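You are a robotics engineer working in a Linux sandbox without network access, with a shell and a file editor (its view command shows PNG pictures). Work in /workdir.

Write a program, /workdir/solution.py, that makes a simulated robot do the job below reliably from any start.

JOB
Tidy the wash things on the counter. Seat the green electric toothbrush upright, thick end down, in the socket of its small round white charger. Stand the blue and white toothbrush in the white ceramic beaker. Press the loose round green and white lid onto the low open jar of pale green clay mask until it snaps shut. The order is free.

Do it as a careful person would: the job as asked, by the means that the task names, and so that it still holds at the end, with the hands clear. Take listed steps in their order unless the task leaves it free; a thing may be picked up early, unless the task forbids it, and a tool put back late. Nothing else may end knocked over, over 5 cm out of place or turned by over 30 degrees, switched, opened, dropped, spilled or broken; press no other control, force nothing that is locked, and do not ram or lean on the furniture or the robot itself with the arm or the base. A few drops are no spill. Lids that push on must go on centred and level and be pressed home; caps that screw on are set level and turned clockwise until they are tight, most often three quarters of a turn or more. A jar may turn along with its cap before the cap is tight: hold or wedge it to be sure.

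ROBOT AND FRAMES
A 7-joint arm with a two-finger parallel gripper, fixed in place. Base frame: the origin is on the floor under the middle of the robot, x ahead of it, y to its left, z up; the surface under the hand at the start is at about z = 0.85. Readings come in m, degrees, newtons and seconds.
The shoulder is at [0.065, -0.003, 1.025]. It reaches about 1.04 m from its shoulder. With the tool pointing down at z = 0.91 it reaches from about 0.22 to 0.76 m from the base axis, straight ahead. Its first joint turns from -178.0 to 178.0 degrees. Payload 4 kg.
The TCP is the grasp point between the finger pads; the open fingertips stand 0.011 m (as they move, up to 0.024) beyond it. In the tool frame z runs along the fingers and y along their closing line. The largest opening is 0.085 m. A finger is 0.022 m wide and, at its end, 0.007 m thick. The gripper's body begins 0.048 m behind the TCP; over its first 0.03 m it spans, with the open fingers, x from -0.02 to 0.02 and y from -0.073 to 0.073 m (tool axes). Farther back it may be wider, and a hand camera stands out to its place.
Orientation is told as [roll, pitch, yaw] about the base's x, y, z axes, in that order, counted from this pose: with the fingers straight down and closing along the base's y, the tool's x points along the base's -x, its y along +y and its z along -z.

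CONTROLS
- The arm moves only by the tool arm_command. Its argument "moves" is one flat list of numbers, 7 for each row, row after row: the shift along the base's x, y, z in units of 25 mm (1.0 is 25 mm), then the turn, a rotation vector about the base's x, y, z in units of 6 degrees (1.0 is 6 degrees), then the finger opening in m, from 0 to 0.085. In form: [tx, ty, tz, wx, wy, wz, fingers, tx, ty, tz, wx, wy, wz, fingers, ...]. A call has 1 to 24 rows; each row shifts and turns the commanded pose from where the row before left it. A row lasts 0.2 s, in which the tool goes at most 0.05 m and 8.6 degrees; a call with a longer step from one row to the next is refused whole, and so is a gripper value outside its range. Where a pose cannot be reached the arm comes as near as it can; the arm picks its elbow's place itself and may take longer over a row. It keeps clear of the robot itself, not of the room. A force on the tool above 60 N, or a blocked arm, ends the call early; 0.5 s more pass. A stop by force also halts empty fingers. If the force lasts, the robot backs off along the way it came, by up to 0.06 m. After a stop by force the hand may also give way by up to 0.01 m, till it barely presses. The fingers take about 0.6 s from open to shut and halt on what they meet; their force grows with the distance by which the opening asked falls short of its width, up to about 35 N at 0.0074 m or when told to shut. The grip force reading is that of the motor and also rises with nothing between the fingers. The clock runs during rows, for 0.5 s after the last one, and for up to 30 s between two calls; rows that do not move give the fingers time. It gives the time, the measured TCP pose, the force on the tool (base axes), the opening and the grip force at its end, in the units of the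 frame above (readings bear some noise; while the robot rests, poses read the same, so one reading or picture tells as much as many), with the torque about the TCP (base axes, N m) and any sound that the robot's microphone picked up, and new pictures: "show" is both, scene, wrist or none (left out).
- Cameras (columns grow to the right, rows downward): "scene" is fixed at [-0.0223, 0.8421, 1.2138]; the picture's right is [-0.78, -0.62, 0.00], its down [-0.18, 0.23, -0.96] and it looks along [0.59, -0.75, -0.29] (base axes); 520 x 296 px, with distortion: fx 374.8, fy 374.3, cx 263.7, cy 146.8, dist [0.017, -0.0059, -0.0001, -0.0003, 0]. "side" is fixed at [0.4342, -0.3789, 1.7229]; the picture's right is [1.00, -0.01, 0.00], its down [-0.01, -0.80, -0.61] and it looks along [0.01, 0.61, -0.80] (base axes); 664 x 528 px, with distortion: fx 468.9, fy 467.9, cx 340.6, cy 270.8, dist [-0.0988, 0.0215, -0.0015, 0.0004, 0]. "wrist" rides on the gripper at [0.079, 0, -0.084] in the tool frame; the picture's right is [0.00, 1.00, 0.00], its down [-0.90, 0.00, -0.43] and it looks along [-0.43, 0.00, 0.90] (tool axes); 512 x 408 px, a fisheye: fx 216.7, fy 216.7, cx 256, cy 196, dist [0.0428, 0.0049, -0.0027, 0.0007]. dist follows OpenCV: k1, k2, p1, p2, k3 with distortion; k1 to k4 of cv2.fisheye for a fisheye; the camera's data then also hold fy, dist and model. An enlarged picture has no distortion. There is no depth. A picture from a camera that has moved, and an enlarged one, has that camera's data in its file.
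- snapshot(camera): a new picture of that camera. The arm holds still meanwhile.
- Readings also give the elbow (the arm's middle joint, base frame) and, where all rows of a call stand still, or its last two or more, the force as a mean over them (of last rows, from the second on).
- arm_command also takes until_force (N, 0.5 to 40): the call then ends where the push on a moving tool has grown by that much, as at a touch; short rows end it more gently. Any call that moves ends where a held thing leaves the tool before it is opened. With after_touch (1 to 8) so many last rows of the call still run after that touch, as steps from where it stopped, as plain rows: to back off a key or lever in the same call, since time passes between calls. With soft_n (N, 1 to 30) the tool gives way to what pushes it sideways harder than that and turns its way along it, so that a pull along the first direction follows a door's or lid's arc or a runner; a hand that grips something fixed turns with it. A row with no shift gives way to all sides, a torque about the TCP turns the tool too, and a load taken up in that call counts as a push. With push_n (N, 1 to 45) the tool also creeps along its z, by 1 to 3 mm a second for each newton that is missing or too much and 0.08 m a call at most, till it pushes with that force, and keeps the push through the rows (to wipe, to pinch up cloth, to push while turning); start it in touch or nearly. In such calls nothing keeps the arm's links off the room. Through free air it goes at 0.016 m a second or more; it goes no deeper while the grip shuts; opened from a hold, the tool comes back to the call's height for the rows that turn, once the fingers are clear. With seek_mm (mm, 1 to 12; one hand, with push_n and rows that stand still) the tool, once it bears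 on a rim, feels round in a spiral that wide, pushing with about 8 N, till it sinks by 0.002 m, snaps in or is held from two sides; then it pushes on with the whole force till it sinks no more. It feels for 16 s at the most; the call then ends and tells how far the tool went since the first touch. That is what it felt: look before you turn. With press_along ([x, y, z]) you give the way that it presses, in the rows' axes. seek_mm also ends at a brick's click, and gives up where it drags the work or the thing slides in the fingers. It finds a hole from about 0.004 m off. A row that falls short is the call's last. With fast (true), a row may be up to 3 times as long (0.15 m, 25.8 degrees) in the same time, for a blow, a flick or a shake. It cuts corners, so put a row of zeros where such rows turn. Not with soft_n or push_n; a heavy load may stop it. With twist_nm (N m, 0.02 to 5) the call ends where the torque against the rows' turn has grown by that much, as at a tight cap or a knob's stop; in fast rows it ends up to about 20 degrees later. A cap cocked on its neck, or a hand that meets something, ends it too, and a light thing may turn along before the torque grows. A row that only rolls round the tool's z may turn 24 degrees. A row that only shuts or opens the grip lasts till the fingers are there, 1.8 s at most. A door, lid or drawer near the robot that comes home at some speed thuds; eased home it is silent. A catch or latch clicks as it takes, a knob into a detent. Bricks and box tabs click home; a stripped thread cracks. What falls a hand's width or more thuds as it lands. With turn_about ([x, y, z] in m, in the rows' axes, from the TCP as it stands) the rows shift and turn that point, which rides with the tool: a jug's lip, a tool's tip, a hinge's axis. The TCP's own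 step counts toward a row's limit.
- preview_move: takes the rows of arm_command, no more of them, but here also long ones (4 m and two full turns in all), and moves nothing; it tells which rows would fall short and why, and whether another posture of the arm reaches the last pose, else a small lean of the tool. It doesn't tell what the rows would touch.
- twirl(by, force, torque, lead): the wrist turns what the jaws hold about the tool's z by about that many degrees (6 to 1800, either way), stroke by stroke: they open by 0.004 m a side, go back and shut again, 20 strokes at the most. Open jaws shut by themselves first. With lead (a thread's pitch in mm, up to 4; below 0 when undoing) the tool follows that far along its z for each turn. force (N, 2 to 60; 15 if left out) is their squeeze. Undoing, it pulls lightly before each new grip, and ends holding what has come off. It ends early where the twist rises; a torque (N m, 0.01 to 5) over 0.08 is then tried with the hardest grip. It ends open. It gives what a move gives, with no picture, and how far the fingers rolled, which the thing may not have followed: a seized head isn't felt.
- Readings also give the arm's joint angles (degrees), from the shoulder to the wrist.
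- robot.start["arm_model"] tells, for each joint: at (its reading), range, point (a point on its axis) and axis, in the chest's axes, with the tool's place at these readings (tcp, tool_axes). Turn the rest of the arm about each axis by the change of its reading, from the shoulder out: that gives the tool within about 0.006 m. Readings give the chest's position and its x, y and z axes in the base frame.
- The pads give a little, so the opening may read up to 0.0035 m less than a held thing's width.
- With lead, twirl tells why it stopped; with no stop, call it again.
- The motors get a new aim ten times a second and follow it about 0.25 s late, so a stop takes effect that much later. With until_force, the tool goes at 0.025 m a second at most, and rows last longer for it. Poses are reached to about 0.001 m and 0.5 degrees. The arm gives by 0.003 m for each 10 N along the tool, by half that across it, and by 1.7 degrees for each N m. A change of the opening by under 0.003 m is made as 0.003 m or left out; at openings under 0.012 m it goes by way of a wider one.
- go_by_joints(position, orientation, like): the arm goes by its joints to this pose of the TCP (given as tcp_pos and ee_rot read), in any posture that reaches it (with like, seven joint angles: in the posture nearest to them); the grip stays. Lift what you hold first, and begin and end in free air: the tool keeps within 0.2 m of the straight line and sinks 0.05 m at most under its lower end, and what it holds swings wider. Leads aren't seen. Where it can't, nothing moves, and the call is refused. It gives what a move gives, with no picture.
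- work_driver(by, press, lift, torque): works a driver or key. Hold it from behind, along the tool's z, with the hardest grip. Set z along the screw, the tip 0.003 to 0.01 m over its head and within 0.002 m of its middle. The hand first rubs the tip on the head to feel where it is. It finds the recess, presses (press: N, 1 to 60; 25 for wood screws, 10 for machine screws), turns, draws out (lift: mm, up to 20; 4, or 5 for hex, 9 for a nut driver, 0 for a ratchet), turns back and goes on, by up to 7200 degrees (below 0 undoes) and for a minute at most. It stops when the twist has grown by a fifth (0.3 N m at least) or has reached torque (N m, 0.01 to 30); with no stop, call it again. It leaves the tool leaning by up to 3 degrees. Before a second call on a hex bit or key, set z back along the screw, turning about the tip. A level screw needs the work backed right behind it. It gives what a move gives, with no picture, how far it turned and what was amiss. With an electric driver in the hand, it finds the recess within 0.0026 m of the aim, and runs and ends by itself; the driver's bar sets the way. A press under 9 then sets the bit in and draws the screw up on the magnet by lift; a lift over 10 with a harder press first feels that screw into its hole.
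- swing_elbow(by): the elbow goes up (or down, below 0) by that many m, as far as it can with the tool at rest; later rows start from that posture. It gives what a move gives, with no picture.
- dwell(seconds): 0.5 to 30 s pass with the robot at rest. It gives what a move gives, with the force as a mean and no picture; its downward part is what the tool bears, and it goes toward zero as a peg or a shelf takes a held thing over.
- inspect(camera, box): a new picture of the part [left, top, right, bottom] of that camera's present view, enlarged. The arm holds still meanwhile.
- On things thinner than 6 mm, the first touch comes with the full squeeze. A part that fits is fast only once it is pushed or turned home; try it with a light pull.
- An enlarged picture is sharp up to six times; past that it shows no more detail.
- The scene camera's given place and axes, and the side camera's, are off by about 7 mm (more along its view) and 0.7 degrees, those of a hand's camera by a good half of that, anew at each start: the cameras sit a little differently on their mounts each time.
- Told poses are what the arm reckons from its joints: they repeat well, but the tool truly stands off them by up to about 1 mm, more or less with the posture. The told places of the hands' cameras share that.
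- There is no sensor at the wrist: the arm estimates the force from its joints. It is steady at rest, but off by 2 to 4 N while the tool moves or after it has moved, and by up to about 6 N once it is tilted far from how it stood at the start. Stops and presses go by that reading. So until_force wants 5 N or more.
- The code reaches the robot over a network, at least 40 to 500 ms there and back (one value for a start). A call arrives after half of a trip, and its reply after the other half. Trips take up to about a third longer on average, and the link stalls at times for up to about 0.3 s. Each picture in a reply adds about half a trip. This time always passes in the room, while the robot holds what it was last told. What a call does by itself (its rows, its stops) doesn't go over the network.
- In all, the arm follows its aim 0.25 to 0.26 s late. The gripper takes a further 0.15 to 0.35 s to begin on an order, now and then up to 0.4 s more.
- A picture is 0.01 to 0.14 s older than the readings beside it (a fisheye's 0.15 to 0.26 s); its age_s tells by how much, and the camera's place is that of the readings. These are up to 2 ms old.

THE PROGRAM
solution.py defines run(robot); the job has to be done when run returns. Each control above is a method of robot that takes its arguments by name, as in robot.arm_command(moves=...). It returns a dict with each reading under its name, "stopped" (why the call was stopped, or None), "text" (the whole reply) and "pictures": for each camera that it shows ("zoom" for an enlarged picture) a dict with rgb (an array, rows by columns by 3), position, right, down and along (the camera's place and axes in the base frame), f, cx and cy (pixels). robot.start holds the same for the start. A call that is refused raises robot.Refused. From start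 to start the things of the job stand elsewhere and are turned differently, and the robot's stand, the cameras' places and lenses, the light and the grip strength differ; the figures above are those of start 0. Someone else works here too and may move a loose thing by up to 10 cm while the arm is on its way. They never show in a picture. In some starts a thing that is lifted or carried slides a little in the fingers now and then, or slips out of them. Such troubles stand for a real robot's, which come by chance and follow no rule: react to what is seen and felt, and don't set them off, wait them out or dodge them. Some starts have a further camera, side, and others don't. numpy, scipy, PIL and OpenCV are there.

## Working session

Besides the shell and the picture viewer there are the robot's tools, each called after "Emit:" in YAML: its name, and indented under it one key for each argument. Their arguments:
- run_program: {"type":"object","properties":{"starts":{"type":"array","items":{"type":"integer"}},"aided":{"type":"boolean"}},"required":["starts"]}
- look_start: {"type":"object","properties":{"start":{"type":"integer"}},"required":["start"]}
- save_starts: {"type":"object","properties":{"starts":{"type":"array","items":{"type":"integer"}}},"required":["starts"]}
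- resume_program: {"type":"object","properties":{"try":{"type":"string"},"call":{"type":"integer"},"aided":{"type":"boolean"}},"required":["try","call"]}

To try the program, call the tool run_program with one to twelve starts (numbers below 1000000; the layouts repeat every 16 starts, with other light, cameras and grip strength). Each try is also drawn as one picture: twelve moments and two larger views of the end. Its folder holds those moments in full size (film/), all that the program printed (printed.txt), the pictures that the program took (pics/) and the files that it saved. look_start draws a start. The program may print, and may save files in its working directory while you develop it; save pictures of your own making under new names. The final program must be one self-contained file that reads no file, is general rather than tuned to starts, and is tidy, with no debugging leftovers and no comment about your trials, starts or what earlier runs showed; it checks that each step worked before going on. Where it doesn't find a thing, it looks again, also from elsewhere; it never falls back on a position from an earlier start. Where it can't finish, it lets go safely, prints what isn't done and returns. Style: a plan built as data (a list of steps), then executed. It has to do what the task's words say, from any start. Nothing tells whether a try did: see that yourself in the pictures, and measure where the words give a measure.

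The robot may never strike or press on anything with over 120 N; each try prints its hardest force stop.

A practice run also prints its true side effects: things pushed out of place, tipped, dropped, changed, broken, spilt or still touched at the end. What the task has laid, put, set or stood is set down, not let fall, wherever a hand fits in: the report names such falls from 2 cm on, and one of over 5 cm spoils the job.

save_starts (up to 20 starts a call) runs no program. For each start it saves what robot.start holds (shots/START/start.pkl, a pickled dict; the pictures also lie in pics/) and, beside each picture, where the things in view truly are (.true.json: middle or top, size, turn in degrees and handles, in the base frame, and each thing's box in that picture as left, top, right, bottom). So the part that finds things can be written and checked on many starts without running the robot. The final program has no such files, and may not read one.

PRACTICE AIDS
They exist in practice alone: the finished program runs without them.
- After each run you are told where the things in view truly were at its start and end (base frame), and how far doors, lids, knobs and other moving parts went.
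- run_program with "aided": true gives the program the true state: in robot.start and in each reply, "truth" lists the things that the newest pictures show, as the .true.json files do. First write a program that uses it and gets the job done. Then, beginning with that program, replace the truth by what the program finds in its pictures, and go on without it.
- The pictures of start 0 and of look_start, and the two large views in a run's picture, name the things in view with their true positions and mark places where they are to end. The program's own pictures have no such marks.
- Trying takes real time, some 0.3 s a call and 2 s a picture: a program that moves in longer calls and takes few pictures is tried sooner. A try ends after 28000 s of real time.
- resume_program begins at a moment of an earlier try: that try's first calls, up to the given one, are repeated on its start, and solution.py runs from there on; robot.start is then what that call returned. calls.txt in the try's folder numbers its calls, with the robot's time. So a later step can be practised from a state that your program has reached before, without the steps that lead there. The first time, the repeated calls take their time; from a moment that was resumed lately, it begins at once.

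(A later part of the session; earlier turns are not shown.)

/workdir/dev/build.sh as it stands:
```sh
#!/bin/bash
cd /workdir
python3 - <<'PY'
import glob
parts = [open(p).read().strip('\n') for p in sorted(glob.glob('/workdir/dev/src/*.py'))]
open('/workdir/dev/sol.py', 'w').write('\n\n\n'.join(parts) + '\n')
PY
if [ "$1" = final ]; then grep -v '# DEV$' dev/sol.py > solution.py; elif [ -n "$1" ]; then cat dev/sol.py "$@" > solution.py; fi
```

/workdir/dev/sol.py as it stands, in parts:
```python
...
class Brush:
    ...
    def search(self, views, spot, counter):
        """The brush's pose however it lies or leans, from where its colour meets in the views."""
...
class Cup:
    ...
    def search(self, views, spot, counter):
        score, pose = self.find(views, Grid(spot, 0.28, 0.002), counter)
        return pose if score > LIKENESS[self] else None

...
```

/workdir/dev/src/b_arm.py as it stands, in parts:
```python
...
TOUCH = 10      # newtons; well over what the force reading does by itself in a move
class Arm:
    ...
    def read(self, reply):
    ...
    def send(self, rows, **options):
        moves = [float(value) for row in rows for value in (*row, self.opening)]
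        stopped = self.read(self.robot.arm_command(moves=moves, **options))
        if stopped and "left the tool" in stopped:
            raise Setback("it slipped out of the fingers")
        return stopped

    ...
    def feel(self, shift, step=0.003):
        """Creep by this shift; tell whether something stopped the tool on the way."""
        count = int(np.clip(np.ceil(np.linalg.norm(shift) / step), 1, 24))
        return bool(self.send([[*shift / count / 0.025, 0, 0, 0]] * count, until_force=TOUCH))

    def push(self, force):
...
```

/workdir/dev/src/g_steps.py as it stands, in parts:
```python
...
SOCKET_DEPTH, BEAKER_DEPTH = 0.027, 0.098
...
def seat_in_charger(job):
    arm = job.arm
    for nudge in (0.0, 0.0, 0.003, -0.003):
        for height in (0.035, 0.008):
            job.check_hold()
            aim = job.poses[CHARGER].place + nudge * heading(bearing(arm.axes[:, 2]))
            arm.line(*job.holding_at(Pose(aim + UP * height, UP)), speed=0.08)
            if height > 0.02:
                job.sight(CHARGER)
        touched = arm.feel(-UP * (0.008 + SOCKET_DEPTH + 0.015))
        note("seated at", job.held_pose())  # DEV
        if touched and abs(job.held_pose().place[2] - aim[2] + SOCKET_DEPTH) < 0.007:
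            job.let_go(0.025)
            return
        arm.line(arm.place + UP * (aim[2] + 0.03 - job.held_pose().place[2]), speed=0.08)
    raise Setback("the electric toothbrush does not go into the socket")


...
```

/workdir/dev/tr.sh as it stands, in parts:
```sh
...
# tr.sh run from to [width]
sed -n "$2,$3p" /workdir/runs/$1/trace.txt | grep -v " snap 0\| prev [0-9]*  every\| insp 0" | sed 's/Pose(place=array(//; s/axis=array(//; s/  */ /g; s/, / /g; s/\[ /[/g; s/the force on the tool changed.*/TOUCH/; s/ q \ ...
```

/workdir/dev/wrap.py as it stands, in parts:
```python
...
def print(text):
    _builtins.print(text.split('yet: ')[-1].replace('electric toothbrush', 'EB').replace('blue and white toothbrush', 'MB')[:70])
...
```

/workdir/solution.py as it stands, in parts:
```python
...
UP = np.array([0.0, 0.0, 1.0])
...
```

```bash
cd /workdir/runs && for d in 013_* 014_*; do grep -B3 "# seated at" $d/trace.txt | grep "until_force" | sed "s/.*t: [0-9.]* //; s/ w 0.* q / q /; s/the force on the tool changed/chg/" | cut -c1-210 | sed "s/^/${d#*start} /"; done
```

```text
32 [0.6599 0.5248 1.0048] [1.5 -45.8 58.0] F [-1.9 -1.3 -3.1] q [26.6 45.7 -15.7 64.6 -15.6 29.7 -144.2] stopped in row 17: chg by as much as was asked; the commanded pose now lies on the row's line as far along a
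33 [0.6923 0.518 1.0037] [-0.1 -45.5 56.9] F [-1.4 0.1 3.5] q [27.2 48.1 -13.1 59.0 -14.1 32.1 -146.3] stopped in row 17: chg by as much as was asked; the commanded pose now lies on the row's line as far along as 
34 [0.789 0.011 1.007] [-1.1 -41.4 22.0] F [-1.3 -2.2 1.6] q [-12.8 37.4 -11.2 76.2 -20.7 30.8 -137.9] stopped in row 17: chg by as much as was asked; the commanded pose now lies on the row's line as far along as 
35 [0.6153 0.6184 1.0094] [-1.0 -46.3 66.2] F [1.1 -0.5 -1.3] q [38.0 49.2 -9.6 55.6 -17.3 33.5 -144.9] stopped in row 17: chg by as much as was asked; the commanded pose now lies on the row's line as far along as
36 [0.6934 0.5051 1.0054] [0.3 -45.5 56.1] F [2.1 -1.7 -0.4] q [26.3 47.0 -12.7 60.8 -16.0 31.7 -144.7] stopped in row 17: chg by as much as was asked; the commanded pose now lies on the row's line as far along as
37 [0.107 0.8066 1.0077] [-1.2 -41.4 103.4] F [1.2 -0.4 0.8] q [72.0 49.0 -23.3 56.0 7.0 37.5 -162.6] stopped in row 17: chg by as much as was asked; the commanded pose now lies on the row's line as far along as t
38 [0.6696 0.5499 1.0051] [0.6 -45.4 59.5] F [1.2 -3.5 -1.2] q [31.3 48.5 -9.8 57.3 -18.8 34.0 -143.5] stopped in row 17: chg by as much as was asked; the commanded pose now lies on the row's line as far along as 
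39 [0.8147 0.0031 1.0046] [2.2 -46.6 19.1] F [0.5 1.8 2.4] q [-19.9 41.4 -21.0 74.9 -19.8 25.6 -136.1] stopped in row 17: chg by as much as was asked; the commanded pose now lies on the row's line as far along as 
40 [0.6448 0.5691 1.0059] [0.5 -47.5 61.3] F [0.1 1.2 0.7] q [31.1 47.4 -14.1 61.8 -17.1 28.9 -143.2] stopped in row 17: chg by as much as was asked; the commanded pose now lies on the row's line as far along as t
41 [0.0395 0.816 1.005] [-0.1 -41.4 107.8] F [-1.0 -1.4 1.0] q [75.5 51.3 -27.3 52.9 10.6 39.4 -163.8] stopped in row 17: chg by as much as was asked; the commanded pose now lies on the row's line as far along as 
43 [0.8157 0.0447 1.0056] [0.0 -45.4 23.7] F [-1.1 0.3 0.0] q [-12.2 40.6 -14.2 73.8 -23.7 27.5 -134.2] stopped in row 17: chg by as much as was asked; the commanded pose now lies on the row's line as far along as
47 [0.6616 0.5061 1.0051] [1.2 -45.9 57.0] F [2.6 -0.8 0.2] q [23.8 44.5 -18.5 67.6 -12.3 27.8 -146.1] stopped in row 17: chg by as much as was asked; the commanded pose now lies on the row's line as far along as 
48 [0.6605 0.5268 1.0064] [1.0 -42.9 58.4] F [-0.2 -0.6 2.7] q [27.8 46.7 -15.6 59.9 -9.9 35.2 -149.6] stopped in row 17: chg by as much as was asked; the commanded pose now lies on the row's line as far along as 
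49 [0.6934 0.5189 1.0052] [0.0 -45.3 56.9] F [-2.6 1.2 -3.3] q [27.4 48.4 -13.0 58.0 -13.9 33.1 -146.7] stopped in row 17: chg by as much as was asked; the commanded pose now lies on the row's line as far along as
50 [0.7958 0.0134 1.0084] [0.3 -31.7 21.0] F [0.0 -0.3 0.9] q [-6.7 41.8 -4.3 60.7 -13.8 49.4 -148.3] stopped in row 17: chg by as much as was asked; the commanded pose now lies on the row's line as far along as t
51 [0.6164 0.6192 1.0054] [0.0 -45.9 65.5] F [0.3 0.5 -0.4] q [32.6 51.5 -23.2 54.3 0.4 33.4 -155.2] stopped in row 17: chg by as much as was asked; the commanded pose now lies on the row's line as far along as th
52 [0.6879 0.501 1.0061] [-0.2 -44.9 56.6] F [-1.4 0.7 0.2] q [26.3 46.2 -12.7 61.9 -15.3 31.9 -145.2] stopped in row 17: chg by as much as was asked; the commanded pose now lies on the row's line as far along as 
53 [0.1099 0.8033 1.0078] [0.0 -46.1 102.4] F [-2.2 1.3 -0.2] q [69.2 47.2 -24.5 63.4 2.5 28.3 -158.5] stopped in row 17: chg by as much as was asked; the commanded pose now lies on the row's line as far along as 
54 [0.6694 0.5518 1.0048] [-0.1 -45.7 60.0] F [-3.1 -2.1 11.0] q [29.5 49.1 -14.8 57.4 -12.0 32.7 -147.4]
54 [0.6695 0.5509 1.0054] [1.4 -45.5 58.6] F [-2.6 -1.8 2.5] q [30.3 48.9 -12.3 57.0 -16.0 33.8 -145.7] stopped in row 17: chg by as much as was asked; the commanded pose now lies on the row's line as far along as
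55 [0.8194 0.0047 1.0058] [0.6 -45.3 20.4] F [-0.5 2.3 0.2] q [-17.5 41.5 -18.4 72.7 -18.1 27.7 -138.3] stopped in row 17: chg by as much as was asked; the commanded pose now lies on the row's line as far along as
56 [0.6443 0.5711 1.0054] [0.7 -45.2 61.3] F [0.9 -1.7 1.9] q [32.0 48.3 -13.7 58.2 -13.4 33.2 -147.2] stopped in row 17: chg by as much as was asked; the commanded pose now lies on the row's line as far along as 
57 [0.0407 0.8164 1.007] [0.3 -45.6 107.0] F [-0.6 1.0 0.7] q [74.2 49.4 -26.3 59.4 6.3 30.9 -161.1] stopped in row 17: chg by as much as was asked; the commanded pose now lies on the row's line as far along as th
58 [0.7365 0.4806 1.008] [0.0 -39.5 53.4] F [0.9 -1.5 2.6] q [29.4 52.4 -1.3 44.0 -18.6 48.1 -148.4] stopped in row 17: chg by as much as was asked; the commanded pose now lies on the row's line as far along as th
59 [0.8174 0.0432 1.0036] [-0.5 -53.0 33.9] F [2.0 0.0 0.6] q [-25.9 46.0 -31.2 75.3 -30.6 25.0 -111.4] stopped in row 17: chg by as much as was asked; the commanded pose now lies on the row's line as far along as
```

```bash
cd /workdir/runs && python3 - <<'EOF'
import glob, re, collections
stats = collections.defaultdict(list)
for d in sorted(glob.glob('013_*') + glob.glob('014_*')):
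    step = None; thing = None
    for l in open(d + '/trace.txt'):
        if l.startswith('# STEP'): step = l.split()[2]
        if l.startswith('# SETBACK'): step = 'recover'
        if l.startswith('# measured'): thing = l.split()[2]
        if 'until_force' in l:
            rows = int(l.split()[2]); m = re.search(r'stopped in row (\d+)', l)
            F = re.search(r'F \[([^]]*)\]', l).group(1).split()[2]
            stats[step, thing if step == 'pick_up' else ''].append(f"{m.group(1) if m else 'no(' + F + ')'}/{rows}")
for k, v in stats.items(): print(k, ' '.join(v))
EOF
grep -h "touched" 013_*/trace.txt 014_*/trace.txt | awk '{printf "%.1f ", $3*1000}'
```

```text
('pick_up', 'electric') no(-1.0)/7 no(2.0)/7 no(3.7)/7 no(0.5)/7 no(-0.9)/7 no(-3.8)/7 no(0.9)/7 no(1.9)/8 no(-2.5)/7 no(1.2)/7 no(-1.1)/7 no(0.9)/7 no(-0.2)/7 no(2.6)/7 no(-1.7)/7 no(1.2)/7 no(0.2)/7 no(-1.3)/7 no(0.1)/7 no(0.7)/7 no(-0.5)/7 no(-0.2)/7 no(0.5)/7 no(3.0)/7 no(2.1)/7 no(1.8)/7 no(-0.7)/7 no(2.5)/7
('seat_in_charger', '') 17/17 17/17 17/17 17/17 17/17 17/17 17/17 17/17 17/17 17/17 17/17 17/17 17/17 17/17 17/17 17/17 17/17 17/17 no(11.0)/17 17/17 17/17 17/17 17/17 17/17 17/17
('pick_up', 'blue') 11/11 10/10 10/10 10/10 10/10 11/11 11/11 10/10 11/11 11/11 10/10 11/11 11/11 11/11 11/11 10/10 11/11 11/11 10/10 10/10 10/10 11/11 11/11 10/10 no(-0.2)/11 10/10 11/11 11/11 10/10 11/11 10/10 10/10 11/11 10/10 11/11 11/11 10/10 10/10 10/10
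('recover', '') no(0.5)/13 13/13 no(-0.1)/13 no(2.5)/13 no(0.8)/13 no(6.9)/13 no(-1.3)/13 no(0.0)/13 no(0.8)/13 no(3.1)/13 no(0.2)/13
('stand_in_beaker', '') no(-1.8)/24 no(2.9)/24 no(3.0)/24 no(-1.3)/24 no(3.3)/24 no(0.2)/24 no(-2.5)/24 no(2.2)/24 no(1.1)/24 no(1.1)/24 no(-0.9)/24 no(0.1)/24 no(4.3)/24 no(-3.2)/24 no(0.2)/24 no(-0.6)/24 no(-0.9)/24 no(0.1)/24 no(1.5)/24 no(-0.3)/24 no(2.0)/24 no(2.3)/24 no(0.4)/24 no(1.9)/24
('pick_up', 'lid') no(-1.3)/7 no(0.4)/7 no(1.1)/7 no(0.5)/8 no(-2.1)/7 no(0.2)/7 no(0.6)/7 no(0.4)/8 no(2.1)/7 no(-0.2)/7 no(0.6)/7 no(0.7)/7 no(1.4)/7 no(-0.8)/7 no(-0.2)/7 no(-1.0)/8 no(2.0)/7 no(1.2)/7 no(-0.3)/7 no(2.4)/7 no(2.0)/7 no(1.5)/7 no(2.0)/7 no(2.1)/7
('set_lid_on', '') 11/14 11/14 11/14 12/14 13/14 11/14 12/14 13/14 13/14 11/14 10/14 12/14 12/14 12/14 12/14 9/14 12/14 12/14 11/14 12/14 12/14 11/14 11/14 12/14 10/14
('press_lid', '') 9/10 9/10 9/10 10/10 7/10 8/10 9/10 9/10 9/10 8/10 9/10 9/10 10/10 8/10 8/10 10/10 9/10 8/10 9/10 10/10 9/10 8/10 8/10 9/10
-2.9 -2.5 -1.5 -1.7 -3.0 0.5 -0.9 -2.4 -2.2 -1.1 -2.7 -1.3 -1.4 -2.3 -2.4 -1.9 -2.4 -2.7 -1.5 0.1 -2.9 -3.2 -1.2 -1.3 -1.2 -1.7 -1.4 -1.3 -1.4 -1.5 -1.7 -1.6 -1.4 -1.6 -1.9 -1.9 -1.4 -1.4 
```

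```bash
cd /workdir/runs && python3 - <<'EOF'
import glob, re, collections
for d in sorted(glob.glob('009_*') + glob.glob('010_*') + glob.glob('011_*') + glob.glob('013_*') + glob.glob('014_*')):
    try: L = open(d + '/trace.txt').read().split('\n')
    except: continue
    out = []
    for i, l in enumerate(L):
        if l.startswith('# travel (0.'): choice = l.split('arch')[0][9:]
        if l.startswith('# grasped'):
            prev = [x for x in L[:i] if ' arm_ ' in x][-1]; nxt = [x for x in L[i:] if ' arm_ ' in x][0]
            w = lambda x: re.search(r' w ([0-9.]+)', x).group(1)
            if any('laid down' in x for x in L[i:i+6]): out.append(f"{choice}{w(prev)}>{w(nxt)}")
    slips = sum('left the tool' in l for l in L)
    if out or slips: print(d, 'slips', slips, *out)
EOF
```

```text
009_start0 slips 0 (0.06, 0, 0, 0) 0.0152>0.0152
009_start1 slips 2
009_start9 slips 3 (0.06, 30, 24, 180) 0.028>0.028 (0.06, 15, 24, 180) 0.028>0.028
010_start10 slips 2 (0.13, 0, 0, 0) 0.0091>0.0091
010_start11 slips 0 (0.04, 0, 0, 0) 0.0151>0.0151
010_start15 slips 2 (0.06, 0, 16, 0) 0.0285>0.0285
010_start4 slips 2
010_start6 slips 0 (0.04, 0, 0, 0) 0.0152>0.0152
010_start8 slips 3
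011_start14 slips 0 (0.13, 27, 0, 0) 0.0718>0.0718 (0.13, 27, 0, 0) 0.0714>0.0714 (0.13, 27, 0, 0) 0.0714>0.0714 (0.13, 27, 0, 0) 0.0722>0.0722 (0.13, 27, 0, 0) 0.071>0.071 (0.13, 27, 0, 0) 0.0714>0.0714 (0.13, 27, 0, 0) 0.0714>0.0714 (0.13, 27, 0, 0) 0.0714>0.0714 (0.13, 27, 0, 0) 0.0722>0.0722
011_start7 slips 0 (0.13, 27, 0, 0) 0.0719>0.0719 (0.13, 27, 0, 0) 0.0713>0.0713 (0.13, 27, 0, 0) 0.0716>0.0716 (0.13, 27, 0, 0) 0.0713>0.0713
013_start32 slips 0 (0.085, 15, 0, 0) 0.0132>0.0132
013_start35 slips 1
013_start40 slips 1 (0.035, 15, 0, 0) 0.0147>0.0147
013_start43 slips 0 (0.085, 15, 0, 0) 0.0124>0.0124
014_start48 slips 0 (0.085, 15, 0, 0) 0.0128>0.0128
014_start51 slips 1
014_start53 slips 1 (0.085, 15, 0, 0) 0.0127>0.0127 (0.035, 15, 0, 180) 0.0151>0.0151
014_start56 slips 3 (0.035, 0, 0, 0) 0.0148>0.0148 (0.06, 15, 0, 0) 0.0152>0.0056 (0.06, 15, 0, 0) 0.0152>0.0152
014_start58 slips 1 (0.13, 0, 0, 0) 0.0092>0.0092
014_start59 slips 0 (0.035, 15, 0, 0) 0.0151>0.0151
```

```bash
cd /workdir/dev && python3 - <<'EOF'
def sub(path, old, new):
    s = open(path).read()
    assert s.count(old) == 1, (path, old, s.count(old))
    open(path, 'w').write(s.replace(old, new))

sub('src/b_arm.py', '''        count = int(np.clip(np.ceil(np.linalg.norm(shift) / step), 1, 24))
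        return bool(self.send([[*shift / count / 0.025, 0, 0, 0]] * count, until_force=TOUCH))
''', '''        aim, count = self.place + shift, int(np.clip(np.ceil(np.linalg.norm(shift) / step), 1, 24))
        if self.send([[*shift / count / 0.025, 0, 0, 0]] * count, until_force=TOUCH):
            return True
        gave_way = np.linalg.norm(aim - self.place) > 0.004
        if gave_way:
            self.send([[*(self.place - aim) / 3 / 0.025, 0, 0, 0]] * 3)
        return gave_way
''')
sub('src/g_steps.py', '''arm.feel(-UP * (0.008 + SOCKET_DEPTH + 0.015))''', '''arm.feel(-UP * (SOCKET_DEPTH + 0.03))''')
EOF
./build.sh final; cd /workdir; python3 -c "import solution"; rm -rf __pycache__; cp solution.py dev/final_v1.py; grep -c "" solution.py
```

```text
1498
```

Emit:
run_program:
  starts: [108,109,110,111,112,113,114,115,116,117,118,119]

```text
start 108: the program ran to its end; ended at 215 s after 134 calls; force stops 0; side effects: none; picture: runs/015_start108/film.png
truly, at the start (base frame, m): electric toothbrush middle [0.351, 0.244, 0.864], turned -140.0 degrees; charging cup top [0.724, 0.499, 0.863], turned 130.0 degrees; toothbrush middle [0.468, 0.015, 0.858], turned -118.0 degrees; brush mug top [0.825, 0.302, 0.857], turned 175.0 degrees; clay mask jar middle [0.666, 0.056, 0.875], turned -146.0 degrees
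truly, at the end (base frame, m): electric toothbrush middle [0.724, 0.498, 0.978], turned 144.0 degrees; charging cup top [0.724, 0.499, 0.863], turned 130.0 degrees; toothbrush middle [0.842, 0.317, 0.949], turned 40.0 degrees; brush mug top [0.825, 0.302, 0.857], turned 175.0 degrees; clay mask jar middle [0.667, 0.056, 0.875], turned -147.0 degrees; lid middle [0.667, 0.056, 0.898], turned -150.0 degrees; lid middle [0.812, 0.129, 0.938], turned -46.0 degrees; lid middle [0.844, 0.091, 0.938], turned -55.0 degrees; small conditioner bottle middle [0.812, 0.129, 0.899], turned -46.0 degrees; guest tray middle [0.763, 0.141, 0.861], turned 130.0 degrees; lid middle [0.839, -0.043, 0.932], turned -40.0 degrees; small shampoo bottle middle [0.844, 0.091, 0.899], turned -55.0 degrees; small shower gel bottle middle [0.839, -0.043, 0.893], turned -40.0 degrees; tumbler middle [0.589, 0.256, 0.903], turned 130.0 degrees; coaster middle [0.589, 0.256, 0.852], turned 130.0 degrees; nail brush middle [0.945, 0.032, 0.867], turned -155.0 degrees
truly, parts that move: toothbrush key slides from 0 (shut) to 2 (open) mm: -0 at the start, -0 to -0 on the way, -0 at the end; hair dryer switch slides from 0 (shut) to 16 (open) mm: 0 at the start, 0 to 0 on the way, 0 at the end; make-up mirror light key slides from 0 (shut) to 2 (open) mm: -0 at the start, -0 to -0 on the way, -0 at the end
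All done.

start 109: the program ran to its end; ended at 238 s after 162 calls; force stops 0; side effects: none; picture: runs/015_start109/film.png
truly, at the start (base frame, m): electric toothbrush middle [0.422, -0.025, 0.864], turned -180.0 degrees; charging cup top [0.872, -0.068, 0.863], turned 90.0 degrees; toothbrush middle [0.439, -0.273, 0.858], turned -62.0 degrees; brush mug top [0.814, -0.409, 0.857], turned 23.0 degrees; clay mask jar middle [0.344, -0.475, 0.875], turned -8.0 degrees
truly, at the end (base frame, m): electric toothbrush middle [0.871, -0.068, 0.978], turned 115.0 degrees; charging cup top [0.872, -0.068, 0.863], turned 90.0 degrees; toothbrush middle [0.822, -0.423, 0.941], turned -50.0 degrees; brush mug top [0.814, -0.409, 0.857], turned 23.0 degrees; clay mask jar middle [0.344, -0.475, 0.875], turned -8.0 degrees; lid middle [0.344, -0.475, 0.898], turned -60.0 degrees; lid middle [0.613, -0.559, 0.932], turned -80.0 degrees; small shower gel bottle middle [0.613, -0.559, 0.893], turned -80.0 degrees; lid middle [0.703, -0.458, 0.938], turned -95.0 degrees; lid middle [0.703, -0.408, 0.938], turned -86.0 degrees; small shampoo bottle middle [0.703, -0.458, 0.899], turned -95.0 degrees; guest tray middle [0.673, -0.369, 0.861], turned 90.0 degrees; small conditioner bottle middle [0.703, -0.408, 0.899], turned -86.0 degrees; tumbler middle [0.612, -0.169, 0.903], turned 90.0 degrees; nail brush middle [0.743, -0.568, 0.867], turned 165.0 degrees; coaster middle [0.612, -0.169, 0.852], turned 90.0 degrees
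truly, parts that move: toothbrush key slides from 0 (shut) to 2 (open) mm: -0 at the start, -0 to -0 on the way, -0 at the end; hair dryer switch slides from 0 (shut) to 16 (open) mm: 0 at the start, 0 to 0 on the way, 0 at the end; top left drawer slides from 0 (shut) to 420 (open) mm: 0 at the start, 0 to 0 on the way, 0 at the end; left cupboard door turns from 0 (shut) to 100 (open) degrees: 0 at the start, 0 to 0 on the way, 0 at the end; top right drawer slides from 0 (shut) to 420 (open) mm: 0 at the start, 0 to 0 on the way, 0 at the end
Could not seat the electric toothbrush in its charger yet: the electric toothbrush is not where it was.
All done.

start 110: the program ran to its end; ended at 386 s after 249 calls; force stops 0; side effects: none; picture: runs/015_start110/film.png
truly, at the start (base frame, m): electric toothbrush middle [0.372, -0.062, 0.864], turned 180.0 degrees; charging cup top [0.822, -0.107, 0.863], turned 90.0 degrees; toothbrush middle [0.386, -0.304, 0.858], turned -107.0 degrees; brush mug top [0.702, -0.159, 0.857], turned -79.0 degrees; clay mask jar middle [0.467, -0.408, 0.875], turned 174.0 degrees; tumbler middle [0.561, -0.206, 0.903], turned 90.0 degrees; lid middle [0.651, -0.447, 0.938], turned -86.0 degrees; coaster middle [0.561, -0.206, 0.852], turned 90.0 degrees; toothbrush key middle [0.372, -0.068, 0.878], slid to -0.0 (shut 0.0, open 0.002); lid middle [0.65, -0.497, 0.938], turned -95.0 degrees; guest tray middle [0.621, -0.407, 0.861], turned 90.0 degrees; lid middle [0.56, -0.596, 0.932], turned -80.0 degrees; small conditioner bottle middle [0.651, -0.447, 0.899], turned -86.0 degrees; tumbler middle [0.592, -0.107, 0.903], turned 90.0 degrees; small shampoo bottle middle [0.65, -0.497, 0.899], turned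 -95.0 degrees; small shower gel bottle middle [0.56, -0.596, 0.893], turned -80.0 degrees
truly, at the end (base frame, m): electric toothbrush middle [0.821, -0.108, 0.978], turned 103.0 degrees; charging cup top [0.822, -0.107, 0.863], turned 90.0 degrees; toothbrush middle [0.716, -0.175, 0.949], turned -42.0 degrees; brush mug top [0.701, -0.159, 0.857], turned -79.0 degrees; clay mask jar middle [0.467, -0.409, 0.875], turned 174.0 degrees; lid middle [0.467, -0.409, 0.898], turned -169.0 degrees; lid middle [0.651, -0.447, 0.938], turned -86.0 degrees; lid middle [0.65, -0.497, 0.938], turned -95.0 degrees; guest tray middle [0.621, -0.407, 0.861], turned 90.0 degrees; small conditioner bottle middle [0.651, -0.447, 0.899], turned -86.0 degrees; lid middle [0.56, -0.596, 0.932], turned -80.0 degrees; small shampoo bottle middle [0.65, -0.497, 0.899], turned -95.0 degrees; small shower gel bottle middle [0.56, -0.596, 0.893], turned -80.0 degrees; tumbler middle [0.561, -0.206, 0.903], turned 90.0 degrees; coaster middle [0.561, -0.206, 0.852], turned 90.0 degrees; nail brush middle [0.69, -0.607, 0.867], turned 165.0 degrees
truly, parts that move: toothbrush key slides from 0 (shut) to 2 (open) mm: -0 at the start, -0 to -0 on the way, -0 at the end; hair dryer switch slides from 0 (shut) to 16 (open) mm: 0 at the start, 0 to 0 on the way, 0 at the end; top left drawer slides from 0 (shut) to 420 (open) mm: 0 at the start, 0 to 0 on the way, 0 at the end; left cupboard door turns from 0 (shut) to 100 (open) degrees: 0 at the start, 0 to 0 on the way, 0 at the end; top right drawer slides from 0 (shut) to 420 (open) mm: 0 at the start, 0 to 0 on the way, 0 at the end
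Could not stand the toothbrush in the beaker yet: it slipped out of the fingers.
Could not stand the toothbrush in the beaker yet: the blue and white toothbrush has to be laid down and gripped anew.
Could not press the lid onto the jar yet: it slipped out of the fingers.
All done.

start 111: the program ran to its end; ended at 178 s after 131 calls; force stops 0; side effects: none; picture: runs/015_start111/film.png
truly, at the start (base frame, m): electric toothbrush middle [0.321, 0.23, 0.864], turned -135.0 degrees; charging cup top [0.669, 0.519, 0.863], turned 135.0 degrees; toothbrush middle [0.565, 0.072, 0.858], turned 145.0 degrees; brush mug top [0.766, 0.368, 0.857], turned -51.0 degrees; clay mask jar middle [0.612, -0.163, 0.875], turned 43.0 degrees; tumbler middle [0.507, 0.355, 0.903], turned 135.0 degrees; toothbrush key middle [0.326, 0.225, 0.878], slid to -0.0 (shut 0.0, open 0.002); tumbler middle [0.557, 0.264, 0.903], turned 135.0 degrees; coaster middle [0.507, 0.355, 0.852], turned 135.0 degrees; hair dryer middle [0.419, 0.51, 0.888], turned 135.0 degrees; hair dryer switch middle [0.465, 0.479, 0.904], slid to 0.0 (shut 0.0, open 0.016); coaster middle [0.557, 0.264, 0.852], turned 135.0 degrees; toothbrush beaker middle [0.766, 0.368, 0.903], turned -51.0 degrees; toothbrush charger middle [0.669, 0.519, 0.87], turned 135.0 degrees; guest tray middle [0.742, 0.166, 0.861], turned 135.0 degrees; lid middle [0.791, 0.159, 0.938], turned -41.0 degrees
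truly, at the end (base frame, m): electric toothbrush middle [0.668, 0.517, 0.978], turned 146.0 degrees; charging cup top [0.669, 0.519, 0.863], turned 135.0 degrees; toothbrush middle [0.776, 0.388, 0.949], turned 64.0 degrees; brush mug top [0.766, 0.368, 0.857], turned -51.0 degrees; clay mask jar middle [0.613, -0.163, 0.875], turned 43.0 degrees; lid middle [0.613, -0.163, 0.898], turned -3.0 degrees; lid middle [0.835, -0.011, 0.932], turned -35.0 degrees; small shower gel bottle middle [0.835, -0.011, 0.893], turned -35.0 degrees; lid middle [0.827, 0.124, 0.938], turned -50.0 degrees; lid middle [0.791, 0.159, 0.938], turned -41.0 degrees; small shampoo bottle middle [0.827, 0.124, 0.899], turned -50.0 degrees; small conditioner bottle middle [0.791, 0.159, 0.899], turned -41.0 degrees; guest tray middle [0.742, 0.166, 0.861], turned 135.0 degrees; nail brush middle [0.933, 0.075, 0.867], turned -150.0 degrees; tumbler middle [0.557, 0.264, 0.903], turned 135.0 degrees
truly, parts that move: toothbrush key slides from 0 (shut) to 2 (open) mm: -0 at the start, -0 to -0 on the way, -0 at the end; hair dryer switch slides from 0 (shut) to 16 (open) mm: 0 at the start, 0 to 0 on the way, 0 at the end; top left drawer slides from 0 (shut) to 420 (open) mm: 0 at the start, 0 to 0 on the way, 0 at the end; left cupboard door turns from 0 (shut) to 100 (open) degrees: 0 at the start, 0 to 0 on the way, 0 at the end; make-up mirror light key slides from 0 (shut) to 2 (open) mm: -0 at the start, -0 to -0 on the way, -0 at the end; top right drawer slides from 0 (shut) to 420 (open) mm: 0 at the start, 0 to 0 on the way, 0 at the end
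All done.

start 112: the program ran to its end; ended at 411 s after 266 calls; force stops 0; side effects: none; picture: runs/015_start112/film.png
truly, at the start (base frame, m): electric toothbrush middle [0.303, 0.274, 0.864], turned -138.0 degrees; charging cup top [0.669, 0.54, 0.863], turned 132.0 degrees; toothbrush middle [0.434, 0.176, 0.858], turned 42.0 degrees; brush mug top [0.651, 0.403, 0.857], turned 89.0 degrees; clay mask jar middle [0.596, -0.112, 0.875], turned -136.0 degrees; toothbrush key middle [0.307, 0.269, 0.878], slid to -0.0 (shut 0.0, open 0.002)
truly, at the end (base frame, m): electric toothbrush middle [0.667, 0.538, 0.978], turned -82.0 degrees; charging cup top [0.669, 0.54, 0.863], turned 131.0 degrees; toothbrush middle [0.654, 0.426, 0.949], turned 83.0 degrees; brush mug top [0.651, 0.403, 0.857], turned 89.0 degrees; clay mask jar middle [0.596, -0.112, 0.875], turned -136.0 degrees; lid middle [0.596, -0.112, 0.898], turned 103.0 degrees; lid middle [0.8, 0.001, 0.932], turned -38.0 degrees; small shower gel bottle middle [0.8, 0.001, 0.893], turned -38.0 degrees; lid middle [0.801, 0.135, 0.938], turned -53.0 degrees; lid middle [0.767, 0.173, 0.938], turned -44.0 degrees; small shampoo bottle middle [0.801, 0.135, 0.899], turned -53.0 degrees; small conditioner bottle middle [0.767, 0.173, 0.899], turned -44.0 degrees; guest tray middle [0.718, 0.182, 0.861], turned 132.0 degrees; nail brush middle [0.903, 0.079, 0.867], turned -153.0 degrees; tumbler middle [0.541, 0.292, 0.903], turned 132.0 degrees; coaster middle [0.541, 0.292, 0.852], turned 132.0 degrees
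truly, parts that move: toothbrush key slides from 0 (shut) to 2 (open) mm: -0 at the start, -0 to -0 on the way, -0 at the end; hair dryer switch slides from 0 (shut) to 16 (open) mm: 0 at the start, 0 to 0 on the way, 0 at the end
Could not seat the electric toothbrush in its charger yet: it slipped out of the fingers.
Could not seat the electric toothbrush in its charger yet: it slipped out of the fingers.
Could not seat the electric toothbrush in its charger yet: it slipped out of the fingers.
Could not stand the toothbrush in the beaker yet: the blue and white toothbrush has to be laid down and gripped anew.
All done.

start 113: the program ran to its end; ended at 343 s after 268 calls; force stops 0; side effects: none; picture: runs/015_start113/film.png
truly, at the start (base frame, m): electric toothbrush middle [0.341, 0.255, 0.864], turned -137.0 degrees; charging cup top [0.701, 0.53, 0.863], turned 133.0 degrees; toothbrush middle [0.476, 0.08, 0.858], turned 29.0 degrees; brush mug top [0.701, 0.399, 0.857], turned -130.0 degrees; clay mask jar middle [0.527, -0.053, 0.875], turned 0.0 degrees; toothbrush key middle [0.346, 0.25, 0.878], slid to -0.0 (shut 0.0, open 0.002); tumbler middle [0.579, 0.279, 0.903], turned 133.0 degrees; tumbler middle [0.532, 0.373, 0.903], turned 133.0 degrees; coaster middle [0.579, 0.279, 0.852], turned 133.0 degrees; coaster middle [0.532, 0.373, 0.852], turned 133.0 degrees; hair dryer middle [0.451, 0.531, 0.888], turned 133.0 degrees
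truly, at the end (base frame, m): electric toothbrush middle [0.699, 0.527, 0.978], turned 20.0 degrees; charging cup top [0.701, 0.53, 0.863], turned 133.0 degrees; toothbrush middle [0.712, 0.41, 0.941], turned 49.0 degrees; brush mug top [0.701, 0.399, 0.857], turned -130.0 degrees; clay mask jar middle [0.528, -0.053, 0.875], turned 0.0 degrees; lid middle [0.528, -0.053, 0.898], turned -32.0 degrees; lid middle [0.845, -0.006, 0.932], turned -37.0 degrees; small shower gel bottle middle [0.845, -0.006, 0.893], turned -37.0 degrees; tumbler middle [0.579, 0.279, 0.903], turned 133.0 degrees; guest tray middle [0.759, 0.174, 0.861], turned 133.0 degrees; lid middle [0.808, 0.165, 0.938], turned -43.0 degrees; lid middle [0.842, 0.128, 0.938], turned -52.0 degrees; coaster middle [0.579, 0.279, 0.852], turned 133.0 degrees; small conditioner bottle middle [0.808, 0.165, 0.899], turned -43.0 degrees; small shampoo bottle middle [0.842, 0.128, 0.899], turned -52.0 degrees; tumbler middle [0.532, 0.373, 0.903], turned 133.0 degrees
truly, parts that move: toothbrush key slides from 0 (shut) to 2 (open) mm: -0 at the start, -0 to -0 on the way, -0 at the end; hair dryer switch slides from 0 (shut) to 16 (open) mm: 0 at the start, 0 to 0 on the way, 0 at the end; top right drawer slides from 0 (shut) to 420 (open) mm: 0 at the start, 0 to 0 on the way, 0 at the end
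Could not seat the electric toothbrush in its charger yet: it slipped out of the fingers.
Could not seat the electric toothbrush in its charger yet: it slipped out of the fingers.
Could not stand the toothbrush in the beaker yet: it slipped out of the fingers.
Could not press the lid onto the jar yet: it slipped out of the fingers.
All done.

start 114: the program ran to its end; ended at 179 s after 131 calls; force stops 0; side effects: none; picture: runs/015_start114/film.png
truly, at the start (base frame, m): electric toothbrush middle [0.351, 0.012, 0.864], turned -174.0 degrees; charging cup top [0.803, 0.016, 0.863], turned 96.0 degrees; toothbrush middle [0.428, -0.329, 0.858], turned 32.0 degrees; brush mug top [0.79, -0.323, 0.857], turned 22.0 degrees; clay mask jar middle [0.36, -0.471, 0.875], turned -3.0 degrees; lid middle [0.431, -0.556, 0.855], turned 96.0 degrees
truly, at the end (base frame, m): electric toothbrush middle [0.803, 0.015, 0.978], turned 111.0 degrees; charging cup top [0.803, 0.016, 0.863], turned 96.0 degrees; toothbrush middle [0.813, -0.321, 0.949], turned 7.0 degrees; brush mug top [0.79, -0.323, 0.857], turned 22.0 degrees; clay mask jar middle [0.36, -0.472, 0.875], turned -2.0 degrees; lid middle [0.36, -0.472, 0.898], turned -55.0 degrees; lid middle [0.596, -0.499, 0.932], turned -74.0 degrees; small shower gel bottle middle [0.596, -0.499, 0.893], turned -74.0 degrees; lid middle [0.675, -0.39, 0.938], turned -89.0 degrees; lid middle [0.67, -0.34, 0.938], turned -80.0 degrees; small shampoo bottle middle [0.675, -0.39, 0.899], turned -89.0 degrees; small conditioner bottle middle [0.67, -0.34, 0.899], turned -80.0 degrees; guest tray middle [0.636, -0.304, 0.861], turned 96.0 degrees; nail brush middle [0.726, -0.495, 0.867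], turned 171.0 degrees; tumbler middle [0.555, -0.111, 0.903], turned 96.0 degrees; top right drawer middle [0.515, -0.687, 0.667], slid to 0.0 (shut 0.0, open 0.42)
truly, parts that move: toothbrush key slides from 0 (shut) to 2 (open) mm: -0 at the start, -0 to -0 on the way, -0 at the end; hair dryer switch slides from 0 (shut) to 16 (open) mm: 0 at the start, 0 to 0 on the way, 0 at the end; top left drawer slides from 0 (shut) to 420 (open) mm: 0 at the start, 0 to 0 on the way, 0 at the end; left cupboard door turns from 0 (shut) to 100 (open) degrees: 0 at the start, 0 to 0 on the way, 0 at the end; top right drawer slides from 0 (shut) to 420 (open) mm: 0 at the start, 0 to 0 on the way, 0 at the end
All done.

start 115: the program ran to its end; ended at 267 s after 158 calls; force stops 0; side effects: none; picture: runs/015_start115/film.png
truly, at the start (base frame, m): electric toothbrush middle [0.312, 0.307, 0.864], turned -128.0 degrees; charging cup top [0.624, 0.634, 0.863], turned 142.0 degrees; toothbrush middle [0.484, 0.175, 0.858], turned 45.0 degrees; brush mug top [0.59, 0.5, 0.857], turned -111.0 degrees; clay mask jar middle [0.643, 0.188, 0.875], turned -8.0 degrees; lid middle [0.776, -0.031, 0.855], turned 142.0 degrees
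truly, at the end (base frame, m): electric toothbrush middle [0.623, 0.634, 0.978], turned 156.0 degrees; charging cup top [0.624, 0.634, 0.863], turned 142.0 degrees; toothbrush middle [0.602, 0.519, 0.949], turned 60.0 degrees; brush mug top [0.59, 0.5, 0.857], turned -111.0 degrees; clay mask jar middle [0.643, 0.188, 0.875], turned -8.0 degrees; lid middle [0.643, 0.188, 0.898], turned -139.0 degrees; lid middle [0.787, 0.291, 0.938], turned -34.0 degrees; lid middle [0.826, 0.26, 0.938], turned -43.0 degrees; guest tray middle [0.737, 0.292, 0.861], turned 142.0 degrees; small conditioner bottle middle [0.787, 0.291, 0.899], turned -34.0 degrees; lid middle [0.85, 0.127, 0.932], turned -28.0 degrees; small shampoo bottle middle [0.826, 0.26, 0.899], turned -43.0 degrees; tumbler middle [0.543, 0.368, 0.903], turned 142.0 degrees; small shower gel bottle middle [0.85, 0.127, 0.893], turned -28.0 degrees; coaster middle [0.543, 0.368, 0.852], turned 142.0 degrees; nail brush middle [0.938, 0.224, 0.867], turned -143.0 degrees
truly, parts that move: toothbrush key slides from 0 (shut) to 2 (open) mm: -0 at the start, -0 to -0 on the way, -0 at the end; hair dryer switch slides from 0 (shut) to 16 (open) mm: 0 at the start, 0 to 0 on the way, 0 at the end; top left drawer slides from 0 (shut) to 420 (open) mm: 0 at the start, 0 to 0 on the way, 0 at the end; top right drawer slides from 0 (shut) to 420 (open) mm: 0 at the start, 0 to 0 on the way, 0 at the end
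Could not seat the electric toothbrush in its charger yet: the electric toothbrush is not where it was.
All done.

start 116: the program ran to its end; ended at 176 s after 145 calls; force stops 0; side effects: none; picture: runs/015_start116/film.png
truly, at the start (base frame, m): electric toothbrush middle [0.321, 0.266, 0.864], turned -141.0 degrees; charging cup top [0.698, 0.516, 0.863], turned 129.0 degrees; toothbrush middle [0.641, 0.086, 0.858], turned 133.0 degrees; brush mug top [0.809, 0.303, 0.857], turned -71.0 degrees; clay mask jar middle [0.591, -0.037, 0.875], turned -83.0 degrees; toothbrush key middle [0.325, 0.261, 0.878], slid to -0.0 (shut 0.0, open 0.002); tumbler middle [0.559, 0.274, 0.903], turned 129.0 degrees; coaster middle [0.559, 0.274, 0.852], turned 129.0 degrees; tumbler middle [0.519, 0.371, 0.903], turned 129.0 degrees
truly, at the end (base frame, m): electric toothbrush middle [0.697, 0.514, 0.978], turned 147.0 degrees; charging cup top [0.698, 0.516, 0.863], turned 129.0 degrees; toothbrush middle [0.826, 0.317, 0.949], turned 41.0 degrees; brush mug top [0.809, 0.303, 0.857], turned -71.0 degrees; clay mask jar middle [0.591, -0.037, 0.875], turned -83.0 degrees; lid middle [0.591, -0.037, 0.898], turned -131.0 degrees; lid middle [0.805, -0.029, 0.932], turned -41.0 degrees; small shower gel bottle middle [0.805, -0.029, 0.893], turned -41.0 degrees; lid middle [0.78, 0.144, 0.938], turned -47.0 degrees; lid middle [0.811, 0.106, 0.938], turned -56.0 degrees; guest tray middle [0.731, 0.157, 0.861], turned 129.0 degrees; small conditioner bottle middle [0.78, 0.144, 0.899], turned -47.0 degrees; small shampoo bottle middle [0.811, 0.106, 0.899], turned -56.0 degrees; tumbler middle [0.559, 0.274, 0.903], turned 129.0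 degrees; coaster middle [0.559, 0.274, 0.852], turned 129.0 degrees; nail brush middle [0.912, 0.045, 0.867], turned -156.0 degrees
truly, parts that move: toothbrush key slides from 0 (shut) to 2 (open) mm: -0 at the start, -0 to -0 on the way, -0 at the end; hair dryer switch slides from 0 (shut) to 16 (open) mm: 0 at the start, 0 to 0 on the way, 0 at the end
All done.

start 117: the program ran to its end; ended at 184 s after 132 calls; force stops 0; side effects: none; picture: runs/015_start117/film.png
truly, at the start (base frame, m): electric toothbrush middle [0.06, 0.369, 0.864], turned -90.0 degrees; charging cup top [0.104, 0.819, 0.863], turned 180.0 degrees; toothbrush middle [0.281, 0.384, 0.858], turned 150.0 degrees; brush mug top [0.187, 0.688, 0.857], turned -5.0 degrees; clay mask jar middle [0.47, 0.344, 0.875], turned -68.0 degrees; toothbrush key middle [0.066, 0.369, 0.878], slid to -0.0 (shut 0.0, open 0.002); tumbler middle [0.204, 0.559, 0.903], turned 180.0 degrees; tumbler middle [0.104, 0.589, 0.903], turned 180.0 degrees; coaster middle [0.204, 0.559, 0.852], turned 180.0 degrees; coaster middle [0.104, 0.589, 0.852], turned 180.0 degrees; hair dryer middle [-0.067, 0.637, 0.888], turned 180.0 degrees; hair dryer switch middle [-0.014, 0.647, 0.904], slid to 0.0 (shut 0.0, open 0.016); toothbrush beaker middle [0.187, 0.688, 0.903], turned -5.0 degrees
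truly, at the end (base frame, m): electric toothbrush middle [0.104, 0.817, 0.978], turned -167.0 degrees; charging cup top [0.104, 0.819, 0.863], turned 180.0 degrees; toothbrush middle [0.178, 0.709, 0.949], turned 113.0 degrees; brush mug top [0.187, 0.688, 0.857], turned -5.0 degrees; clay mask jar middle [0.47, 0.344, 0.875], turned -68.0 degrees; lid middle [0.47, 0.344, 0.898], turned -41.0 degrees; lid middle [0.594, 0.558, 0.932], turned 10.0 degrees; small shower gel bottle middle [0.594, 0.558, 0.893], turned 10.0 degrees; lid middle [0.494, 0.648, 0.938], turned -5.0 degrees; lid middle [0.444, 0.648, 0.938], turned 4.0 degrees; guest tray middle [0.404, 0.618, 0.861], turned 180.0 degrees; small shampoo bottle middle [0.494, 0.648, 0.899], turned -5.0 degrees; small conditioner bottle middle [0.444, 0.648, 0.899], turned 4.0 degrees; tumbler middle [0.204, 0.559, 0.903], turned 180.0 degrees; coaster middle [0.204, 0.559, 0.852], turned 180.0 degrees; nail brush middle [0.604, 0.688, 0.867], turned -105.0 degrees
truly, parts that move: toothbrush key slides from 0 (shut) to 2 (open) mm: -0 at the start, -0 to -0 on the way, -0 at the end; hair dryer switch slides from 0 (shut) to 16 (open) mm: 0 at the start, 0 to 0 on the way, 0 at the end; top left drawer slides from 0 (shut) to 420 (open) mm: 0 at the start, 0 to 0 on the way, 0 at the end; left cupboard door turns from 0 (shut) to 100 (open) degrees: 0 at the start, 0 to 0 on the way, 0 at the end; top right drawer slides from 0 (shut) to 420 (open) mm: 0 at the start, 0 to 0 on the way, 0 at the end
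All done.

start 118: the program ran to its end; ended at 193 s after 158 calls; force stops 0; side effects: none; picture: runs/015_start118/film.png
truly, at the start (base frame, m): electric toothbrush middle [0.317, 0.289, 0.864], turned -137.0 degrees; charging cup top [0.677, 0.563, 0.863], turned 133.0 degrees; toothbrush middle [0.498, -0.038, 0.858], turned 129.0 degrees; brush mug top [0.61, 0.455, 0.857], turned 18.0 degrees; clay mask jar middle [0.625, 0.004, 0.875], turned -50.0 degrees; tumbler middle [0.508, 0.406, 0.903], turned 133.0 degrees; hair dryer middle [0.427, 0.565, 0.888], turned 133.0 degrees; tumbler middle [0.554, 0.313, 0.903], turned 133.0 degrees; coaster middle [0.508, 0.406, 0.852], turned 133.0 degrees; hair dryer switch middle [0.471, 0.532, 0.904], slid to 0.0 (shut 0.0, open 0.016); coaster middle [0.554, 0.313, 0.852], turned 133.0 degrees
truly, at the end (base frame, m): electric toothbrush middle [0.676, 0.561, 0.978], turned 150.0 degrees; charging cup top [0.677, 0.563, 0.863], turned 133.0 degrees; toothbrush middle [0.633, 0.449, 0.949], turned -14.0 degrees; brush mug top [0.61, 0.455, 0.857], turned 18.0 degrees; clay mask jar middle [0.625, 0.004, 0.875], turned -50.0 degrees; lid middle [0.625, 0.004, 0.898], turned -127.0 degrees; lid middle [0.819, 0.027, 0.932], turned -37.0 degrees; small shower gel bottle middle [0.819, 0.027, 0.893], turned -37.0 degrees; lid middle [0.817, 0.161, 0.938], turned -52.0 degrees; lid middle [0.783, 0.198, 0.938], turned -43.0 degrees; small shampoo bottle middle [0.817, 0.161, 0.899], turned -52.0 degrees; small conditioner bottle middle [0.783, 0.198, 0.899], turned -43.0 degrees; guest tray middle [0.734, 0.207, 0.861], turned 133.0 degrees; tumbler middle [0.554, 0.313, 0.903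], turned 133.0 degrees; nail brush middle [0.921, 0.108, 0.867], turned -152.0 degrees; coaster middle [0.554, 0.313, 0.852], turned 133.0 degrees
truly, parts that move: hair dryer switch slides from 0 (shut) to 16 (open) mm: 0 at the start, 0 to 0 on the way, 0 at the end; toothbrush key slides from 0 (shut) to 2 (open) mm: -0 at the start, -0 to -0 on the way, -0 at the end
Could not stand the toothbrush in the beaker yet: the blue and white toothbrush is not where it was.
All done.

start 119: the program ran to its end; ended at 250 s after 160 calls; force stops 0; side effects: none; picture: runs/015_start119/film.png
truly, at the start (base frame, m): electric toothbrush middle [0.379, 0.028, 0.864], turned -177.0 degrees; charging cup top [0.831, 0.009, 0.863], turned 93.0 degrees; toothbrush middle [0.336, -0.238, 0.858], turned -22.0 degrees; brush mug top [0.73, -0.078, 0.857], turned -21.0 degrees; clay mask jar middle [0.329, -0.654, 0.875], turned -146.0 degrees; lid middle [0.432, -0.544, 0.855], turned 93.0 degrees
truly, at the end (base frame, m): electric toothbrush middle [0.831, 0.01, 0.978], turned 111.0 degrees; charging cup top [0.831, 0.009, 0.863], turned 93.0 degrees; toothbrush middle [0.747, -0.064, 0.949], turned 40.0 degrees; brush mug top [0.73, -0.078, 0.857], turned -21.0 degrees; clay mask jar middle [0.329, -0.655, 0.875], turned -146.0 degrees; lid middle [0.329, -0.655, 0.898], turned -99.0 degrees; lid middle [0.6, -0.495, 0.932], turned -77.0 degrees; small shower gel bottle middle [0.6, -0.495, 0.893], turned -77.0 degrees; top right drawer middle [0.51, -0.679, 0.667], slid to 0.0 (shut 0.0, open 0.42); face cloth middle [0.685, -0.727, 0.853], its own corners [[0.83, -0.848, 0.853], [0.811, -0.601, 0.853], [0.557, -0.615, 0.853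], [0.576, -0.862, 0.853]], 100% lying open; lid middle [0.684, -0.39, 0.938], turned -92.0 degrees; small shampoo bottle middle [0.684, -0.39, 0.899], turned -92.0 degrees
truly, parts that move: toothbrush key slides from 0 (shut) to 2 (open) mm: -0 at the start, -0 to -0 on the way, -0 at the end; hair dryer switch slides from 0 (shut) to 16 (open) mm: 0 at the start, 0 to 0 on the way, 0 at the end; top left drawer slides from 0 (shut) to 420 (open) mm: 0 at the start, 0 to 0 on the way, 0 at the end; left cupboard door turns from 0 (shut) to 100 (open) degrees: 0 at the start, 0 to 0 on the way, 0 at the end; top right drawer slides from 0 (shut) to 420 (open) mm: 0 at the start, 0 to 0 on the way, 0 at the end
Could not stand the toothbrush in the beaker yet: the blue and white toothbrush is not where it was.
All done.
```

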